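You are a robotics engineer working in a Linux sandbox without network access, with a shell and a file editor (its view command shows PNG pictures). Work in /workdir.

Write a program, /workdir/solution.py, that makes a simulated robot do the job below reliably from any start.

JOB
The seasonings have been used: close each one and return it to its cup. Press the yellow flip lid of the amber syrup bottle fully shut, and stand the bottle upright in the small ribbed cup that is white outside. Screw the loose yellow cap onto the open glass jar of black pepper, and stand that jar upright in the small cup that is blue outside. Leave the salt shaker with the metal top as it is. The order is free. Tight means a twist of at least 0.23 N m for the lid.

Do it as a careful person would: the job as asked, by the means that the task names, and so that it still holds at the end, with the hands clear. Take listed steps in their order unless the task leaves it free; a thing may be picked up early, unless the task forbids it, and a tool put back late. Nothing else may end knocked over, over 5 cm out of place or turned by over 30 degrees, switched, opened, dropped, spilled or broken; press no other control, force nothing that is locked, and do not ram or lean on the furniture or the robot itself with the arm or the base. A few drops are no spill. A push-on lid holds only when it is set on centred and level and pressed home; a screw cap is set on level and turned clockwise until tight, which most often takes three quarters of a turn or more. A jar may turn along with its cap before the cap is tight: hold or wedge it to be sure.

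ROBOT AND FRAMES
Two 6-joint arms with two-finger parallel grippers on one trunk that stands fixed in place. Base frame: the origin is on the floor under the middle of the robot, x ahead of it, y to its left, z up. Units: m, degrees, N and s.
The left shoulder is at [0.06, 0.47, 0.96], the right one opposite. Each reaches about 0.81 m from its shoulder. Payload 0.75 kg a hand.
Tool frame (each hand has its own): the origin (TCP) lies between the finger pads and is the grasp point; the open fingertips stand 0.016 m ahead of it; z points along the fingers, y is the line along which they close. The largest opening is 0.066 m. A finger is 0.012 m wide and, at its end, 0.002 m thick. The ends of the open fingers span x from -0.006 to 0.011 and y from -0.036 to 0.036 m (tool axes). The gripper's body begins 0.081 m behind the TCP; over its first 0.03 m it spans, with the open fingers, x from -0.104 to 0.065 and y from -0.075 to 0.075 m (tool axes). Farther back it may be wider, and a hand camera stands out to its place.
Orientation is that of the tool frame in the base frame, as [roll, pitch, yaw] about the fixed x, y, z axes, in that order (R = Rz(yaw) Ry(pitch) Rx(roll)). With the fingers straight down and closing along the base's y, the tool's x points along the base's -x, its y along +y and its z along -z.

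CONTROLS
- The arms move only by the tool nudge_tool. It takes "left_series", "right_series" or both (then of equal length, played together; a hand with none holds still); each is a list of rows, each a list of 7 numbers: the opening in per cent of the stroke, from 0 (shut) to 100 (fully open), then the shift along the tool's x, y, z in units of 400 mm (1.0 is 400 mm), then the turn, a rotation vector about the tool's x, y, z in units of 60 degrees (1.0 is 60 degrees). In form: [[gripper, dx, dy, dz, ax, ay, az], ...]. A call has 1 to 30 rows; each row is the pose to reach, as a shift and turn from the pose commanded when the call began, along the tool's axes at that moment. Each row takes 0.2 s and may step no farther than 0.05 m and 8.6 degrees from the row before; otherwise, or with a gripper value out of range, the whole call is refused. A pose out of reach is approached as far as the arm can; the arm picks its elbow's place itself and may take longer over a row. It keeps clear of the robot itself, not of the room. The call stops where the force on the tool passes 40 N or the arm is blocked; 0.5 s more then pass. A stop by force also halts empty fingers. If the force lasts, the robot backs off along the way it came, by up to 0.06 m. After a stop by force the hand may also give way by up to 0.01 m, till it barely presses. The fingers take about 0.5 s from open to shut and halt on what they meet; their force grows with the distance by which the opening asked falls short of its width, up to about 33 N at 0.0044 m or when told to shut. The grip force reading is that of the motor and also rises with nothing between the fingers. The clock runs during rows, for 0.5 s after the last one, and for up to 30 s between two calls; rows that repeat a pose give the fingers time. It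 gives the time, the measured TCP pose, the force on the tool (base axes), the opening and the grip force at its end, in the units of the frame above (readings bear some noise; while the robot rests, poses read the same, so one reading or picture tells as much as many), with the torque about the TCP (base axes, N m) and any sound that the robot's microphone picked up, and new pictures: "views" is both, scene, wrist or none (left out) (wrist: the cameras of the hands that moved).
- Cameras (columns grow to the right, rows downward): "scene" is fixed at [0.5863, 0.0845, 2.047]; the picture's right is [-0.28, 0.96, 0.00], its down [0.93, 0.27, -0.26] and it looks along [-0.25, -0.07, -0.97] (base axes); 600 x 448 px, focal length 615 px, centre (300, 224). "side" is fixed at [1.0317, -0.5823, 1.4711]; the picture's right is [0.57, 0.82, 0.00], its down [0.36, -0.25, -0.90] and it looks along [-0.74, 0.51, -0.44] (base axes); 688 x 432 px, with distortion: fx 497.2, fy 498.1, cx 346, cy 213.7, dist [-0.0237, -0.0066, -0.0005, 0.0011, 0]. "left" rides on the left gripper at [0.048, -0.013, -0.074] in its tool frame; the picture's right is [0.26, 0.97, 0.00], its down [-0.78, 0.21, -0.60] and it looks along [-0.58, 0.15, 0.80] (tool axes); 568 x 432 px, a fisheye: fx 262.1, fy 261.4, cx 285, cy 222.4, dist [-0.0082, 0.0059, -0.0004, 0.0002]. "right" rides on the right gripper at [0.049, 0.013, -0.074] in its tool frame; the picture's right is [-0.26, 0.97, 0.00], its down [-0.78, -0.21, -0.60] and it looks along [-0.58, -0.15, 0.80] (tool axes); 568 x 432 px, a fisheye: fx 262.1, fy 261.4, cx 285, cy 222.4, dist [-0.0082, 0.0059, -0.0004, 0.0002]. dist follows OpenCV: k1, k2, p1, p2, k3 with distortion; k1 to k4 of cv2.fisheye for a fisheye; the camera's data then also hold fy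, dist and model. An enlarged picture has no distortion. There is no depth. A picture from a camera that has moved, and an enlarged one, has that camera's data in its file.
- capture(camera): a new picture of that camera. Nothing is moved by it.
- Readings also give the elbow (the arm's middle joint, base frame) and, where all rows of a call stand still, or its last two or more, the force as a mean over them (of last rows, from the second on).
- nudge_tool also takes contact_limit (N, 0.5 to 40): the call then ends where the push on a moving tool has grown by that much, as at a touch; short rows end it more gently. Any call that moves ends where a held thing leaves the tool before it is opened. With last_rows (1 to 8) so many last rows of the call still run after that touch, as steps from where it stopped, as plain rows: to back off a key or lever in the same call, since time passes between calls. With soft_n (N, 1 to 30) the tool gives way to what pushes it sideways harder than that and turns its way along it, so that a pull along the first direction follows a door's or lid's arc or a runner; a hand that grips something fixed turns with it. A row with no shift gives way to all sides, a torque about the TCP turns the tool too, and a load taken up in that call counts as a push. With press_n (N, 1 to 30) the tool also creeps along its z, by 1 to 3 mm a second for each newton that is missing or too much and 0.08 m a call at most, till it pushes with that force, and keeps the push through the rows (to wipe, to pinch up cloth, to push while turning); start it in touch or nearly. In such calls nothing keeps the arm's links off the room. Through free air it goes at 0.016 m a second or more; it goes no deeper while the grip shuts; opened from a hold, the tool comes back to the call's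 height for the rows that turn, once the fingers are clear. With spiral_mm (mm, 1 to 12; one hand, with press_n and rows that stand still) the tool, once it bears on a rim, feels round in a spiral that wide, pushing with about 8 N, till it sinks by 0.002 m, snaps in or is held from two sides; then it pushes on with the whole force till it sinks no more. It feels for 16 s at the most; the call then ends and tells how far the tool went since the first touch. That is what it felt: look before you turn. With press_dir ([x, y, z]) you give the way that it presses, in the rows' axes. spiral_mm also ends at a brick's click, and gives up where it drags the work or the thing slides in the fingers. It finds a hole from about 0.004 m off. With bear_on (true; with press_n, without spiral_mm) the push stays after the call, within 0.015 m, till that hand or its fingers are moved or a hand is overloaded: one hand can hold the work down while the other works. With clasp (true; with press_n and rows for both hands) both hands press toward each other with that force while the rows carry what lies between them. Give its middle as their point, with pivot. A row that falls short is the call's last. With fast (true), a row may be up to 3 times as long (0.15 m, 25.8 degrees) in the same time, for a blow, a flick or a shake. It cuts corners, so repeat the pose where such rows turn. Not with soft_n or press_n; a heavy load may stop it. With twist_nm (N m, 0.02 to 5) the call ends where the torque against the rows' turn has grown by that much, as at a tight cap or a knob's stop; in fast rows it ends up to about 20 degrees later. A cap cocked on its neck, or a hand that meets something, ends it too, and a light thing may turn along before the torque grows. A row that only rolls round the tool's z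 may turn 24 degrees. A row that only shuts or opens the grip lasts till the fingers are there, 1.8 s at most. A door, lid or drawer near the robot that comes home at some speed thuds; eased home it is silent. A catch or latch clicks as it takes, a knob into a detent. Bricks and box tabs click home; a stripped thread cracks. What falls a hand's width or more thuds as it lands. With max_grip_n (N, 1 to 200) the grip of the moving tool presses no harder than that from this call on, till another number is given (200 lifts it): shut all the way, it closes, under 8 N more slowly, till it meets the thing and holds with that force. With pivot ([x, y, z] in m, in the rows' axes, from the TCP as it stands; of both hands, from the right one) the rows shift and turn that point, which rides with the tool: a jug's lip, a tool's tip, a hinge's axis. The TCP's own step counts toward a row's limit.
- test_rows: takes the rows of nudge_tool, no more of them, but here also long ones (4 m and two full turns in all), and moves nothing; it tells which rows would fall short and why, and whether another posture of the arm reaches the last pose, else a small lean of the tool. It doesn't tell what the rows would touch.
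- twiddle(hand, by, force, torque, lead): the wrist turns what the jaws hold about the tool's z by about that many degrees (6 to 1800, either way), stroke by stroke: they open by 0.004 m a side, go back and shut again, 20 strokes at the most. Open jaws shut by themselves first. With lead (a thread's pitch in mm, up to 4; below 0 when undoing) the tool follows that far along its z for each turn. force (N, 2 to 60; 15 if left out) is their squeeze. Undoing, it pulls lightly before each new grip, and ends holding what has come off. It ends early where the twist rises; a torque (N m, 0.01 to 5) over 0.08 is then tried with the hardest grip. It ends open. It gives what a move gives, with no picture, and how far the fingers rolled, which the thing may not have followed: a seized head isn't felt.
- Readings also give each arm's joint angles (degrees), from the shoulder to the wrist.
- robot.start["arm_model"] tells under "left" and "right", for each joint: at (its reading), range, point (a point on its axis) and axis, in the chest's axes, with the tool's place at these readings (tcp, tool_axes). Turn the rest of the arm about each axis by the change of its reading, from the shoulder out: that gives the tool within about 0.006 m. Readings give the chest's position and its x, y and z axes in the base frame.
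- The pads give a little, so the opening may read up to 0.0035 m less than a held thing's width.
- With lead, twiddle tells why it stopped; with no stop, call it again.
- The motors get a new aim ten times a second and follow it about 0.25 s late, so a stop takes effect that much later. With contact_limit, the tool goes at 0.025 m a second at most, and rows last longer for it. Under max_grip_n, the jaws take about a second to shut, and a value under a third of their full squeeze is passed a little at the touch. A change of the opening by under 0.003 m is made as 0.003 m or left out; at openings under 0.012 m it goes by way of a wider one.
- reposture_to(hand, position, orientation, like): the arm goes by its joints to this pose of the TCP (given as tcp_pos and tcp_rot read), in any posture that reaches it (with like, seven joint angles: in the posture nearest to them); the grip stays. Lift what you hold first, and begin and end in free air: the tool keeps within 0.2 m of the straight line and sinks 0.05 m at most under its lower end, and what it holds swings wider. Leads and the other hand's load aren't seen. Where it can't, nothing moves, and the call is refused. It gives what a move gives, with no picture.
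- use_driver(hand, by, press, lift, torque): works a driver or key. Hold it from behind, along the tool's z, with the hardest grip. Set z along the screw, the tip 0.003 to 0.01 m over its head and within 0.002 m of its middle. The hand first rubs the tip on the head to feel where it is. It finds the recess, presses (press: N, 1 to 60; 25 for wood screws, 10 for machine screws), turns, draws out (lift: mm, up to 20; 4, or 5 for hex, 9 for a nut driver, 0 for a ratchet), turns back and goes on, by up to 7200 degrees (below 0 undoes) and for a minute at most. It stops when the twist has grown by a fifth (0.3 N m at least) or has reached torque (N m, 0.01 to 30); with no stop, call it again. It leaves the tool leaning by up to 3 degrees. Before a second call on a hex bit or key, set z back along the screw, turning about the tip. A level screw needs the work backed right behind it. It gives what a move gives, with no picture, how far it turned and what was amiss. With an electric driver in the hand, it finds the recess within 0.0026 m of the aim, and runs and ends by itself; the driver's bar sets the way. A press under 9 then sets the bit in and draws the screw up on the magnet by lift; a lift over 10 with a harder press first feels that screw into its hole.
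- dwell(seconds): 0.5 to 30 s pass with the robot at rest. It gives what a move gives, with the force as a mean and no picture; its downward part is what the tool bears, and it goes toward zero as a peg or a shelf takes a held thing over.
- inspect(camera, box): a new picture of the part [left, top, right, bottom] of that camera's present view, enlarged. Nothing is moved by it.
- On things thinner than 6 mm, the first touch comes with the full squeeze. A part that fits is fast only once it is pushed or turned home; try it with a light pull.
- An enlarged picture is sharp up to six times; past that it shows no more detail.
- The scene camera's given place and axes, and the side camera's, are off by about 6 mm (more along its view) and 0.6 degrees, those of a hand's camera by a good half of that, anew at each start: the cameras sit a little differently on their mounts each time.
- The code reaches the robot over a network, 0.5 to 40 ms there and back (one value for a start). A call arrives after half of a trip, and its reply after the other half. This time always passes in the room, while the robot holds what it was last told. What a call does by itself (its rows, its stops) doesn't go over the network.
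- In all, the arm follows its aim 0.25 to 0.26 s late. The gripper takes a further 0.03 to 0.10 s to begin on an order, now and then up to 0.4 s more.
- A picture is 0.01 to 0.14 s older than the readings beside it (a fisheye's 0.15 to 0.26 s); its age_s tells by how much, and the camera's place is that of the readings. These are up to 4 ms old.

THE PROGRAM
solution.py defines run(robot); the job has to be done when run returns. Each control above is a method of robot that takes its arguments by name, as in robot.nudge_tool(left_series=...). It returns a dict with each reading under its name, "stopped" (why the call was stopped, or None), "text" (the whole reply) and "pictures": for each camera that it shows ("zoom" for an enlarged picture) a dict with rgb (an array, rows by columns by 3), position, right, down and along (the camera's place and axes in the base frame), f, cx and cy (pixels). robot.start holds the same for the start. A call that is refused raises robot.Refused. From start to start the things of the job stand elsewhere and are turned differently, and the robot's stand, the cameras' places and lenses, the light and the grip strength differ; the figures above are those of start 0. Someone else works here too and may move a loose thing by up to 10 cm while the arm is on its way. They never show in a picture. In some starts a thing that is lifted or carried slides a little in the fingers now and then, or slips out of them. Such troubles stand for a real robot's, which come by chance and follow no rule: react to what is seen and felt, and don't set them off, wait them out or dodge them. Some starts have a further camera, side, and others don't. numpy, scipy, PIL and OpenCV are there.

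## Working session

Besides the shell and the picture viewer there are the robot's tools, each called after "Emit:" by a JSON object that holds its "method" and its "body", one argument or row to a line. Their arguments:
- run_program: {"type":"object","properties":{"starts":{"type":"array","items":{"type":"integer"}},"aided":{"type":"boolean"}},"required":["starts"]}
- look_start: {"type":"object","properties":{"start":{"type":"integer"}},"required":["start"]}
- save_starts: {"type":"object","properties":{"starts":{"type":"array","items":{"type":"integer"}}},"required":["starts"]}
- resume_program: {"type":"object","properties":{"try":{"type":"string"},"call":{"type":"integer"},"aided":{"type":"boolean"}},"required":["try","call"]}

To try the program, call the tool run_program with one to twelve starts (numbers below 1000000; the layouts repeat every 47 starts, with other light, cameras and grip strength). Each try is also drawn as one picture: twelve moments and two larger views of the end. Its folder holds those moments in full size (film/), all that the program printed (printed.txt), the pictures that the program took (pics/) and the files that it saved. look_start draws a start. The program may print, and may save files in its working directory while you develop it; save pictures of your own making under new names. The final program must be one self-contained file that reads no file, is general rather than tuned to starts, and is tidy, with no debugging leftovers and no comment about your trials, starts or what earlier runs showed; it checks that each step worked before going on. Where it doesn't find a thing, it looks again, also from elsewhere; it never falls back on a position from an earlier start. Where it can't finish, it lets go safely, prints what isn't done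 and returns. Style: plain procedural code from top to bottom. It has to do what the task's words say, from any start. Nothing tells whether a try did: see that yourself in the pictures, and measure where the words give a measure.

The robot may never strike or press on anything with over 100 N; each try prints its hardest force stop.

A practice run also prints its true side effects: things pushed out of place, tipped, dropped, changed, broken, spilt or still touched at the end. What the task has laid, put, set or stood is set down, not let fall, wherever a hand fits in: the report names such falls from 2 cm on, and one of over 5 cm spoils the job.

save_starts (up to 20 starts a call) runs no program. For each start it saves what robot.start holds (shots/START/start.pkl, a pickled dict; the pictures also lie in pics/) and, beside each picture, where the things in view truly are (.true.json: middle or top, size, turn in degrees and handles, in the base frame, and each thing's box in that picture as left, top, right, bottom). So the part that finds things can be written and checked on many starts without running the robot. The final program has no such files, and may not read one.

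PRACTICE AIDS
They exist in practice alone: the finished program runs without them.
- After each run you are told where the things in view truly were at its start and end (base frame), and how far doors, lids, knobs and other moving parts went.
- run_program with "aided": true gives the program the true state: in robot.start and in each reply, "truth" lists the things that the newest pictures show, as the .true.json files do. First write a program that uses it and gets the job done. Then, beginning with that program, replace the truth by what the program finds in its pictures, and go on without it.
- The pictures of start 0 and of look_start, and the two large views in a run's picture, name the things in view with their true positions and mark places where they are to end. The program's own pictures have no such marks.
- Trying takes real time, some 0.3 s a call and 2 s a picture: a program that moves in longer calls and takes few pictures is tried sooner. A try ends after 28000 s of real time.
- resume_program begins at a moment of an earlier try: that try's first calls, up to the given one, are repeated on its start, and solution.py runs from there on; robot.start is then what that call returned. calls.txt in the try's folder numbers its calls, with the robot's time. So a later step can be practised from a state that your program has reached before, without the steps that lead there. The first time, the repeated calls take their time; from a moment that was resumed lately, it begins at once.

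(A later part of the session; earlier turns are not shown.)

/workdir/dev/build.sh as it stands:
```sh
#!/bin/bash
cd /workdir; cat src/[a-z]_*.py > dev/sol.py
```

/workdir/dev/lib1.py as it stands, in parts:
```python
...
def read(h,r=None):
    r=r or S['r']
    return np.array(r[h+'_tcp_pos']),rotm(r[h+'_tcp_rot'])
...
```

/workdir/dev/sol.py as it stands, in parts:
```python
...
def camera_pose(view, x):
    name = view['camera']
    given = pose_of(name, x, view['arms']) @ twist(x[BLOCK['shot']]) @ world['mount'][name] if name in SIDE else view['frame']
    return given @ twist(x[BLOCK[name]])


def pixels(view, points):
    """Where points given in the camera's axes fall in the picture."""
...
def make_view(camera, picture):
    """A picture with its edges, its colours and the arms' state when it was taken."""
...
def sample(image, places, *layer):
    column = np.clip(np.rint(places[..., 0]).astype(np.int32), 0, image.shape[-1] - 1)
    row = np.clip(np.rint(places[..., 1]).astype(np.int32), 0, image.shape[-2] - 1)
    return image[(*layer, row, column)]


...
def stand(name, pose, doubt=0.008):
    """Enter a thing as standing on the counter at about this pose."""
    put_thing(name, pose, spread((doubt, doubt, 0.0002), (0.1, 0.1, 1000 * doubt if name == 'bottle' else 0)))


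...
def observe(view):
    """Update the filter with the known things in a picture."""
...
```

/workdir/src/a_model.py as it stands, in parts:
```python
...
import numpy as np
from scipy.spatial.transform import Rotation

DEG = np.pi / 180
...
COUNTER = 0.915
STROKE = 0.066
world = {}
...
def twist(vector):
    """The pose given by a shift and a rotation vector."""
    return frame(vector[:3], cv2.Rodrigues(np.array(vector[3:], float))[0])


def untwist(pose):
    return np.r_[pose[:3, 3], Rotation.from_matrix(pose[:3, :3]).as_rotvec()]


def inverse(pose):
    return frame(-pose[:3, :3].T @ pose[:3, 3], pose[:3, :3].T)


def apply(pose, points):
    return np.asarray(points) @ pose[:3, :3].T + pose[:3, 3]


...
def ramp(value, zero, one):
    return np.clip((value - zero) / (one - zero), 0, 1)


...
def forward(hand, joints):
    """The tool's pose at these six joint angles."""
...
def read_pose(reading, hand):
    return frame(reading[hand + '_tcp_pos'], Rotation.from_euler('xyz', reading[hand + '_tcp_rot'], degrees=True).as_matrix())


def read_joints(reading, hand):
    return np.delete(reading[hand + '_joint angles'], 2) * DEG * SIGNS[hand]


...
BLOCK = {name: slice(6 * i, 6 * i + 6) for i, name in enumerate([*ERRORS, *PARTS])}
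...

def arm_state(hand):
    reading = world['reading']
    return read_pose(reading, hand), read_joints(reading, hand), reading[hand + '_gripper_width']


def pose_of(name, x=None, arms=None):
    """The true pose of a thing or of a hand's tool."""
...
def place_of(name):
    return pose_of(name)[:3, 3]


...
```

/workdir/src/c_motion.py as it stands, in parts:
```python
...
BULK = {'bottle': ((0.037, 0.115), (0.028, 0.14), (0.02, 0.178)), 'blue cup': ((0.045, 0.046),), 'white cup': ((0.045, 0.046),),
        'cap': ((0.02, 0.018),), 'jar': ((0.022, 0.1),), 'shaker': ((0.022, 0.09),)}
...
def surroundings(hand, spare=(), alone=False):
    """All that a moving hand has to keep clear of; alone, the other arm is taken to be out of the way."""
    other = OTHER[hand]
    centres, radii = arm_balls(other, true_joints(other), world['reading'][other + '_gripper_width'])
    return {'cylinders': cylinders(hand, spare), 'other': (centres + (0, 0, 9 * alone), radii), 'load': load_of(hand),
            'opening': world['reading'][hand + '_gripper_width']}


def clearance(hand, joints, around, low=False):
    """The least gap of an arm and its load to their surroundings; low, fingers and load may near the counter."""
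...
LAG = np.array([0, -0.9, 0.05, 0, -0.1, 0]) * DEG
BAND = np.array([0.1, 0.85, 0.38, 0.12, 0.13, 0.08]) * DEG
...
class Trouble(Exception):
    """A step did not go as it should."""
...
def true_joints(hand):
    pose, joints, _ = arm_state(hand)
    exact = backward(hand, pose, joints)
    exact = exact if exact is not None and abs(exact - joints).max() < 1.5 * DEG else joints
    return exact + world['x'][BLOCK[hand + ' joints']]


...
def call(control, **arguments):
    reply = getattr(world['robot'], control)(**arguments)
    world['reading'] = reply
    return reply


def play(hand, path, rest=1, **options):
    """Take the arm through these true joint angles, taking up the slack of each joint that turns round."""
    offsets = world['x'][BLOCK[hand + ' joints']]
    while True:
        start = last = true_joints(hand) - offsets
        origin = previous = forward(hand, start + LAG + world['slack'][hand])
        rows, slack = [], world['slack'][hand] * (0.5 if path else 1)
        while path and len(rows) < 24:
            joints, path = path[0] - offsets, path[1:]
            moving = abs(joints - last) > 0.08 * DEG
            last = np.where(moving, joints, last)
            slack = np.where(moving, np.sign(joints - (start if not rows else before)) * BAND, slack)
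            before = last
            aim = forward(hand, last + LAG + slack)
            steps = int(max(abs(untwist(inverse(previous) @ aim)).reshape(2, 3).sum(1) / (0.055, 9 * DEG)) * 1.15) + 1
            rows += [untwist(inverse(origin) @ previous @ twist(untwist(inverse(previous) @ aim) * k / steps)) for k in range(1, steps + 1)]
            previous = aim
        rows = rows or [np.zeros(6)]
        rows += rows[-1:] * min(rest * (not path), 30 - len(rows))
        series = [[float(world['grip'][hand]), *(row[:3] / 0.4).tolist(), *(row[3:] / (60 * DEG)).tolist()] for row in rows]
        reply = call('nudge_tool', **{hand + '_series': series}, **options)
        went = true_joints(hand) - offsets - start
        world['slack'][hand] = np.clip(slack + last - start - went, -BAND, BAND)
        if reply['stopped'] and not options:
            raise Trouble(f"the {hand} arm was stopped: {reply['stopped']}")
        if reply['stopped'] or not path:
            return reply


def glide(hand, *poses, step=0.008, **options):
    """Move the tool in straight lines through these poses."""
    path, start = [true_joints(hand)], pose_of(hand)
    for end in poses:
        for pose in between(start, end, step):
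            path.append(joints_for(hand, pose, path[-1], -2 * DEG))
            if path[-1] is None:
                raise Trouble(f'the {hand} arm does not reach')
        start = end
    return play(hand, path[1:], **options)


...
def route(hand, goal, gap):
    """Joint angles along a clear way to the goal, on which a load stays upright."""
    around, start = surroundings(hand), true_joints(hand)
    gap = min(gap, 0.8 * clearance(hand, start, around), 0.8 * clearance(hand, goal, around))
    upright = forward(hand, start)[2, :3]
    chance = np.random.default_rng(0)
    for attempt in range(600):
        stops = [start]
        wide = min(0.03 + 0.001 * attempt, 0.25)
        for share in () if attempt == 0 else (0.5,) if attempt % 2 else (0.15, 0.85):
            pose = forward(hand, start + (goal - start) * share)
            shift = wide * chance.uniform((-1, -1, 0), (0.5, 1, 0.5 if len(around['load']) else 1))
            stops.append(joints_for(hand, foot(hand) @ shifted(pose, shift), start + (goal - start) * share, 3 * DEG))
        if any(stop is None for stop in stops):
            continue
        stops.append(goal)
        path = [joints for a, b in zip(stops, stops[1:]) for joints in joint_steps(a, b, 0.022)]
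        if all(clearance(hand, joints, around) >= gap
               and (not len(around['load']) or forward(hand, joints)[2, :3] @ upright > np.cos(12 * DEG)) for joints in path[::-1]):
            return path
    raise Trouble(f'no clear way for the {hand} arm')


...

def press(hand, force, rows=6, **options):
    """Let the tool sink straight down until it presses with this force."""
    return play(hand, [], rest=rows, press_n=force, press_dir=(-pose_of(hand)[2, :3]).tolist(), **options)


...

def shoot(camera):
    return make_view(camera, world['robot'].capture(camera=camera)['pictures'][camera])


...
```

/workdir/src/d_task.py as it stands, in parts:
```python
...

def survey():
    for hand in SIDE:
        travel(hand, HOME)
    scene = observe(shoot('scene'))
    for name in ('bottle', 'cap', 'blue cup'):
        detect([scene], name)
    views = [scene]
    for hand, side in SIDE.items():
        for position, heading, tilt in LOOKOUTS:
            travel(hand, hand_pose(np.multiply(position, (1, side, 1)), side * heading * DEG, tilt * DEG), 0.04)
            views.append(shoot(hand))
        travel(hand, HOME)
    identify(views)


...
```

```bash
cd /workdir; python - <<'EOF'
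p='/workdir/src/c_motion.py'; s=open(p).read()
old=s[s.index("def play(hand"):s.index("def glide(")]
new='''def nudge(hand, rows, **options):
    """Play rows of shifts and turns; a stop is a trouble unless the options ask for one."""
    series = [[float(world['grip'][hand]), *(row[:3] / 0.4).tolist(), *(row[3:] / (60 * DEG)).tolist()] for row in rows]
    reply = call('nudge_tool', **{hand + '_series': series}, **options)
    if reply['stopped'] or 'press_n' in options:
        world['slack'][hand] = -LAG
    if reply['stopped'] and not options:
        raise Trouble(f"the {hand} arm was stopped: {reply['stopped']}")
    return reply


def play(hand, path, rest=1, bearing_down=0):
    """Take the arm through these true joint angles, taking up the slack of each joint that turns round."""
    offsets, heard = world['x'][BLOCK[hand + ' joints']], ''
    while path:
        start = last = true_joints(hand) - offsets
        origin = previous = forward(hand, start + LAG + world['slack'][hand])
        rows, slack = [], BAND * (0, bearing_down, 0, 0, 0, 0)
        while path and len(rows) < 24:
            joints, path = path[0] - offsets, path[1:]
            moving = abs(joints - last) > 0.08 * DEG
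            slack = np.where(moving, np.sign(joints - last) * BAND, slack)
            last = np.where(moving, joints, last)
            aim = forward(hand, last + LAG + slack)
            step = untwist(inverse(previous) @ aim)
            count = int(max(np.linalg.norm(step.reshape(2, 3), axis=1) / (0.045, 8 * DEG))) + 1
            rows += [untwist(inverse(origin) @ previous @ twist(step * k / count)) for k in range(1, count + 1)]
            previous = aim
        heard += nudge(hand, rows + rows[-1:] * min(rest * (not path), 30 - len(rows)))['text']
        world['slack'][hand] = np.clip(slack + last + offsets - true_joints(hand), -BAND, BAND)
    return heard


'''
s=s.replace(old,new)
s=s.replace("def glide(hand, *poses, step=0.008, **options):","def glide(hand, *poses, step=0.008, rest=1):").replace("return play(hand, path[1:], **options)","return play(hand, path[1:], rest)")
old=s[s.index("def press(hand"):s.index("def shoot(")]
new='''def press(hand, force, rows=6, roll=0, **options):
    """Let the tool sink straight down until it presses with this force, rolling it clockwise if asked."""
    rows = np.outer(np.arange(1, rows + 1) / rows, (0, 0, 0, 0, 0, roll))
    return nudge(hand, rows, press_n=force, press_dir=(-pose_of(hand)[2, :3]).tolist(), **options)


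def set_grip(hand, width, rest=2, bearing_down=0):
    """Open or shut the fingers to this width while the arm stays put; give the width that they come to."""
    world['grip'][hand] = np.clip(100 * width / STROKE, 0, 100)
    play(hand, [true_joints(hand)], rest, bearing_down)
    return width_of(hand)


'''
s=s.replace(old,new)
s=s.replace("gap = min(gap, 0.8 * clearance(hand, start, around), 0.8 * clearance(hand, goal, around))",
"tightest = min(clearance(hand, start, around), clearance(hand, goal, around))\n    gap = min(gap, tightest - 0.2 * abs(tightest))")
s=s.replace("world['reading'][other + '_gripper_width']","width_of(other)").replace("world['reading'][hand + '_gripper_width']","width_of(hand)")
open(p,'w').write(s)
p='/workdir/src/a_model.py'; s=open(p).read()
s=s.replace('''def arm_state(hand):
    reading = world['reading']
    return read_pose(reading, hand), read_joints(reading, hand), reading[hand + '_gripper_width']
''','''def width_of(hand):
    return world['reading'][hand + '_gripper_width']


def arm_state(hand):
    return read_pose(world['reading'], hand), read_joints(world['reading'], hand), width_of(hand)
''')
open(p,'w').write(s)
p='/workdir/src/d_task.py'; s=open(p).read()
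s=s.replace('''def survey():''','''def counter_edge(views):
    """How far ahead the counter surely begins: at the straight edge that the views show, else at the nearest thing."""
    nearest = min((place_of(name)[0] - BULK[name][0][0] for name in BULK if name in world['things']), default=0.5)
    ahead = np.arange(0.18, max(nearest, 0.2) + 0.01, 0.002)
    lines = np.stack(np.meshgrid(ahead, np.arange(-0.6, 0.6, 0.01), COUNTER, indexing='ij'), -1)[:, :, 0]
    total = weight = 0
    for view in views:
        points = apply(inverse(camera_pose(view, world['x'])), lines)
        places, distances = pixels(view, points), np.linalg.norm(points, axis=2)
        along = np.gradient(places, axis=1)
        layer = np.rint(np.arctan2(along[..., 0], -along[..., 1]) * 16 / np.pi).astype(int) % 16
        seen = (sample(view['robot'], places) > distances) & (points[..., 2] > 0.3 * distances)
        scores = (sample(view['edges'], places, layer) * seen).sum(1) / np.maximum(seen.sum(1), 1)
        shown = ramp(seen.sum(1), 10, 30)
        total, weight = total + maximum_filter1d(scores, 5) * shown, weight + shown
    scores = total / np.maximum(weight, 1.5)
    world['dbg']=scores,ahead
    return ahead[scores > 0.85 * scores.max()].max() if scores.max() > 0.4 else nearest


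def survey():''')
open(p,'w').write(s)
p='/workdir/src/a_model.py'; s=open(p).read()
s=s.replace("from scipy.spatial.transform","from scipy.ndimage import maximum_filter1d\nfrom scipy.spatial.transform")
open(p,'w').write(s)
EOF
bash dev/build.sh
cat > dev/q4.py <<'EOF'
import sys; sys.path.insert(0,'/workdir/dev')
from off import *
LAY=pickle.load(open('/workdir/dev/layouts.pkl','rb'))
for s in range(47):
    r=pickle.load(open(f'/workdir/shots/{s}/start.pkl','rb')); start(r)
    e,T=LAY[s]
    for n,p in T.items(): stand(n,p,0.004)
    views=[observe(make_view(c,r['pictures'][c])) for c in ('scene','left','right')]
    x=counter_edge(views); sc,a=world['dbg']
    near=min(p[0,3]-BULK[n][0][0] for n,p in T.items())
    far=abs(a-a[sc.argmax()])>0.016
    print(s,'old %.3f new %.3f near %.3f  best %.2f second %.2f@%.3f'%(e,x,near,sc.max(),sc[far].max(),a[far][sc[far].argmax()]))
EOF
python dev/q4.py
```

```text
0 old 0.352 new 0.340 near 0.415  best 0.71 second 0.57@0.200
1 old 0.284 new 0.290 near 0.410  best 0.91 second 0.56@0.202
2 old 0.336 new 0.336 near 0.350  best 0.81 second 0.78@0.186
3 old 0.256 new 0.290 near 0.381  best 0.71 second 0.66@0.288
4 old 0.340 new 0.340 near 0.347  best 0.68 second 0.66@0.330
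5 old 0.284 new 0.292 near 0.428  best 0.97 second 0.70@0.188
6 old 0.228 new 0.336 near 0.336  best 0.92 second 0.81@0.192
7 old 0.288 new 0.292 near 0.314  best 0.94 second 0.74@0.192
8 old 0.292 new 0.290 near 0.365  best 0.72 second 0.62@0.198
9 old 0.276 new 0.292 near 0.314  best 0.92 second 0.65@0.180
10 old 0.280 new 0.290 near 0.298  best 0.98 second 0.69@0.188
11 old 0.332 new 0.344 near 0.364  best 0.80 second 0.71@0.198
12 old 0.384 new 0.382 near 0.423  best 0.80 second 0.59@0.396
13 old 0.324 new 0.344 near 0.344  best 0.72 second 0.60@0.200
14 old 0.260 new 0.292 near 0.332  best 0.75 second 0.69@0.288
15 old 0.340 new 0.336 near 0.336  best 0.86 second 0.62@0.344
16 old 0.364 new 0.340 near 0.408  best 0.90 second 0.49@0.202
17 old 0.296 new 0.296 near 0.351  best 0.78 second 0.61@0.180
18 old 0.288 new 0.294 near 0.350  best 0.83 second 0.64@0.194
19 old 0.300 new 0.294 near 0.329  best 0.85 second 0.67@0.206
20 old 0.276 new 0.282 near 0.300  best 0.85 second 0.71@0.186
21 old 0.284 new 0.294 near 0.345  best 0.78 second 0.58@0.204
22 old 0.336 new 0.344 near 0.385  best 0.75 second 0.69@0.186
23 old 0.272 new 0.288 near 0.357  best 0.82 second 0.73@0.186
24 old 0.324 new 0.338 near 0.390  best 0.85 second 0.59@0.284
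25 old 0.332 new 0.338 near 0.375  best 0.97 second 0.79@0.188
26 old 0.296 new 0.296 near 0.331  best 0.92 second 0.71@0.202
27 old 0.280 new 0.292 near 0.302  best 0.91 second 0.70@0.272
28 old 0.292 new 0.292 near 0.310  best 0.91 second 0.73@0.268
29 old 0.344 new 0.336 near 0.387  best 0.79 second 0.58@0.200
30 old 0.344 new 0.336 near 0.339  best 0.95 second 0.48@0.318
31 old 0.296 new 0.292 near 0.288  best 0.97 second 0.68@0.200
32 old 0.288 new 0.296 near 0.342  best 0.74 second 0.63@0.202
33 old 0.288 new 0.290 near 0.300  best 0.91 second 0.68@0.198
34 old 0.296 new 0.286 near 0.309  best 0.83 second 0.68@0.182
35 old 0.340 new 0.340 near 0.357  best 0.84 second 0.53@0.346
36 old 0.352 new 0.340 near 0.344  best 0.74 second 0.55@0.344
37 old 0.308 new 0.294 near 0.335  best 0.92 second 0.67@0.196
38 old 0.296 new 0.292 near 0.320  best 0.73 second 0.51@0.266
39 old 0.376 new 0.382 near 0.393  best 0.98 second 0.75@0.188
40 old 0.348 new 0.198 near 0.333  best 0.73 second 0.57@0.334
41 old 0.288 new 0.292 near 0.293  best 0.77 second 0.65@0.188
42 old 0.344 new 0.334 near 0.348  best 0.63 second 0.54@0.334
43 old 0.292 new 0.294 near 0.291  best 0.90 second 0.74@0.186
44 old 0.340 new 0.338 near 0.421  best 0.73 second 0.61@0.186
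45 old 0.304 new 0.294 near 0.288  best 0.95 second 0.75@0.200
46 old 0.296 new 0.292 near 0.328  best 0.86 second 0.75@0.194
```

```bash
cd /workdir; python - <<'EOF'
import json,glob,numpy as np
out=[]
for s in range(47):
    for f in glob.glob(f'/workdir/shots/{s}/pics/*scene*.true.json'):
        L=json.load(open(f)); L=L['things'] if isinstance(L,dict) else L
        b=[t for t in L if t['name']=='cane syrup bottle']; l=[t for t in L if 'flip' in t['name']]
        if b and l: out.append(round((l[0]['centre'][2]-b[0]['centre'][2])*1000))
        names={t['name'] for t in L}-{'cane syrup bottle','cane syrup bottle flip lid','spice jar','lid','drippings dish','ramekin','salt shaker','fat dish'}
        if names: print(s,names)
print(out); print(l)
EOF
grep -n "click\|LOOK" runs/012_start0/log.txt | cut -c1-250 | head -30
```

```text
9 {'soap spout collar', 'disposer button', 'soap pump'}
19 {'disposer button'}
33 {'disposer button'}
37 {'disposer button'}
[104, 104, 104, 104, 104, 104, 104, 104, 104, 104, 104, 104, 104, 104, 104, 104, 104, 104, 104, 104, 104, 104, 104, 104, 104, 104, 104, 104, 104, 104, 104, 104, 104, 104, 104, 104, 104, 104, 104, 104, 104, 104, 104, 104, 104, 104, 104]
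[{'name': 'cane syrup bottle flip lid', 'centre': [0.556, -0.026, 1.102], 'handles': [[0.553, -0.019, 1.122]], 'moves': 'turns', 'axis': [0.94, 0.35, 0.0], 'pivot': [0.556, -0.026, 1.082], 'now': 80.0, 'shut_open': [0.0, 150.0], 'box': [165, 183, 189, 195]}]
2:[21] LOOK 21 right right 0.81/1.0 bottle 0.93/0.5 lid 0.73/1.0 blue cup 0.82/1.0 cap 0.96/1.0 jar 0.60/0.9 | err  bo(5.6 1.1) ca(5.4 3.2) bl(5.0 3.9) wh(5.9 0.2) ja(5.4 2.6) sh(4.6 0.4) 0.2s
6:[25] LOOK 25 right right 0.82/1.0 bottle 0.87/0.5 lid 0.71/1.0 blue cup 0.81/1.0 cap 0.96/1.0 jar 0.60/1.0 | err  bo(5.7 1.1) ca(5.5 3.2) bl(5.0 3.8) wh(6.1 0.2) ja(5.4 2.5) sh(4.8 0.3) 0.2s
8:[27] nudge r 15  (481.7 -61.0 1111.7) F (1 3 7) Mz -0.02 w0.0  heard: click
13:[32] LOOK 32 right right 0.80/1.0 bottle 0.88/0.4 lid 0.67/0.9 blue cup 0.84/1.0 cap 0.93/1.0 jar 0.58/0.9 | err  bo(5.7 1.0) ca(5.5 3.1) bl(5.1 3.8) wh(6.1 0.2) ja(5.5 2.5) sh(4.8 0.4) 0.2s
19:[35] LOOK 35 right right 0.80/1.0 bottle 0.87/0.7 lid 0.63/0.9 blue cup 0.91/0.6 cap 0.94/1.0 jar 0.60/1.0 white cup 0.70/0.3 | err  bo(5.8 1.0) ca(5.6 3.1) bl(5.2 3.7) wh(6.2 0.1) ja(5.5 2.5) sh(5.0 0.3) 0.2s
21:[37] LOOK 37 right right 0.79/1.0 bottle 0.90/0.6 lid 0.67/0.9 blue cup 0.94/0.4 cap 0.95/1.0 jar 0.61/1.0 white cup 0.52/0.3 | err  bo(5.9 1.0) ca(5.7 3.1) bl(5.2 3.7) wh(6.4 0.0) ja(5.6 2.5) sh(5.1 0.2) 0.2s
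23:[39] LOOK 39 right right 0.79/1.0 bottle 0.89/0.6 lid 0.72/0.9 blue cup 0.73/0.3 cap 0.94/1.0 jar 0.59/0.9 | err  bo(6.0 0.9) ca(5.8 3.0) bl(5.3 3.7) wh(6.4 -0.0) ja(5.7 2.5) sh(5.2 0.2) 0.2s
30:[46] LOOK 46 right right 0.78/1.0 bottle 0.88/0.6 lid 0.73/0.9 blue cup 0.85/0.3 cap 0.93/1.0 jar 0.59/0.9 | err  bo(6.0 0.9) ca(5.8 3.0) bl(5.3 3.7) wh(6.5 -0.1) ja(5.7 2.5) sh(5.2 0.1) 0.2s
34:[49] LOOK 49 right right 0.74/0.7 bottle 0.88/0.5 lid 0.80/0.7 blue cup 0.95/0.6 cap 0.96/1.0 jar 0.60/1.0 | err  ca(5.9 3.0) bl(5.4 3.6) wh(6.5 -0.1) ja(5.8 2.5) sh(5.3 0.0) 0.3s
37:[51] LOOK 51 right right 0.64/0.6 bottle 0.87/0.5 lid 0.75/0.7 jar 0.58/0.5 | err  ca(5.9 3.0) bl(5.5 3.6) wh(6.5 -0.2) ja(5.8 2.5) sh(5.2 -0.0) 0.2s
39:[52] LOOK 52 scene bottle 0.89/0.5 blue cup 0.91/1.0 cap 0.98/1.0 jar 0.59/1.0 white cup 0.70/0.7 | err  ca(5.9 3.0) bl(5.4 3.7) wh(6.4 -0.2) ja(5.7 2.5) sh(5.1 -0.0) 0.2s
46:[58] LOOK 58 right right 0.66/0.6 bottle 0.87/0.5 lid 0.77/0.7 jar 0.60/0.5 | err  ca(5.9 3.0) bl(5.4 3.7) wh(6.4 -0.2) ja(5.7 2.4) sh(5.1 -0.0) 0.2s
47:[59] LOOK 59 scene bottle 0.88/0.5 lid 0.46/0.3 blue cup 0.92/1.0 cap 0.98/1.0 jar 0.59/1.0 white cup 0.70/0.6 | err  ca(5.9 3.1) bl(5.3 3.7) wh(6.3 -0.2) ja(5.7 2.4) sh(5.0 -0.0) 0.2s
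57:[67] LOOK 67 scene blue cup 0.92/1.0 cap 0.98/1.0 jar 0.60/1.0 white cup 0.66/0.6 | err  ca(5.8 3.1) bl(5.3 3.8) wh(6.2 -0.2) ja(5.6 2.4) sh(4.9 -0.0) 0.1s
60:[69] LOOK 69 scene blue cup 0.92/1.0 cap 0.98/1.0 jar 0.60/1.0 white cup 0.67/0.6 | err  ca(5.8 3.2) bl(5.2 3.8) wh(6.2 -0.2) ja(5.5 2.5) sh(4.9 -0.0) 0.1s
64:[72] LOOK 72 right right 0.75/1.0 bottle 0.91/0.6 lid 0.67/0.9 jar 0.61/0.8 white cup 0.01/0.3 | err  bo(7.0 0.3) ca(6.1 4.6) bl(5.4 5.2) wh(7.2 1.2) ja(6.1 3.9) sh(6.1 1.3) 0.2s
```

```bash
cd /workdir; python - <<'EOF'
import json,glob,numpy as np
for s in range(60):
    seen={}
    for f in glob.glob(f'/workdir/shots/{s}/pics/*.true.json'):
        L=json.load(open(f)); L=L['things'] if isinstance(L,dict) else L
        for t in L:
            if t['name'] not in {'cane syrup bottle','cane syrup bottle flip lid','spice jar','lid','drippings dish','ramekin','salt shaker','fat dish'}:
                p=t.get('centre') or t.get('top')
                if np.hypot(p[0]-0.06,abs(p[1])-0.47)<0.95: seen[t['name']]=p
    if seen: print(s,seen)
EOF
```

```text
9 {'soap spout collar': [0.634, -0.646, 1.031], 'soap pump': [0.634, -0.662, 1.053], 'disposer button': [0.628, -0.542, 0.933]}
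19 {'disposer button': [0.628, -0.642, 0.933]}
33 {'disposer button': [0.628, -0.642, 0.933]}
37 {'disposer button': [0.628, -0.642, 0.933]}
56 {'soap spout collar': [0.634, -0.646, 1.031], 'soap pump': [0.634, -0.662, 1.053], 'disposer button': [0.628, -0.542, 0.933]}
```

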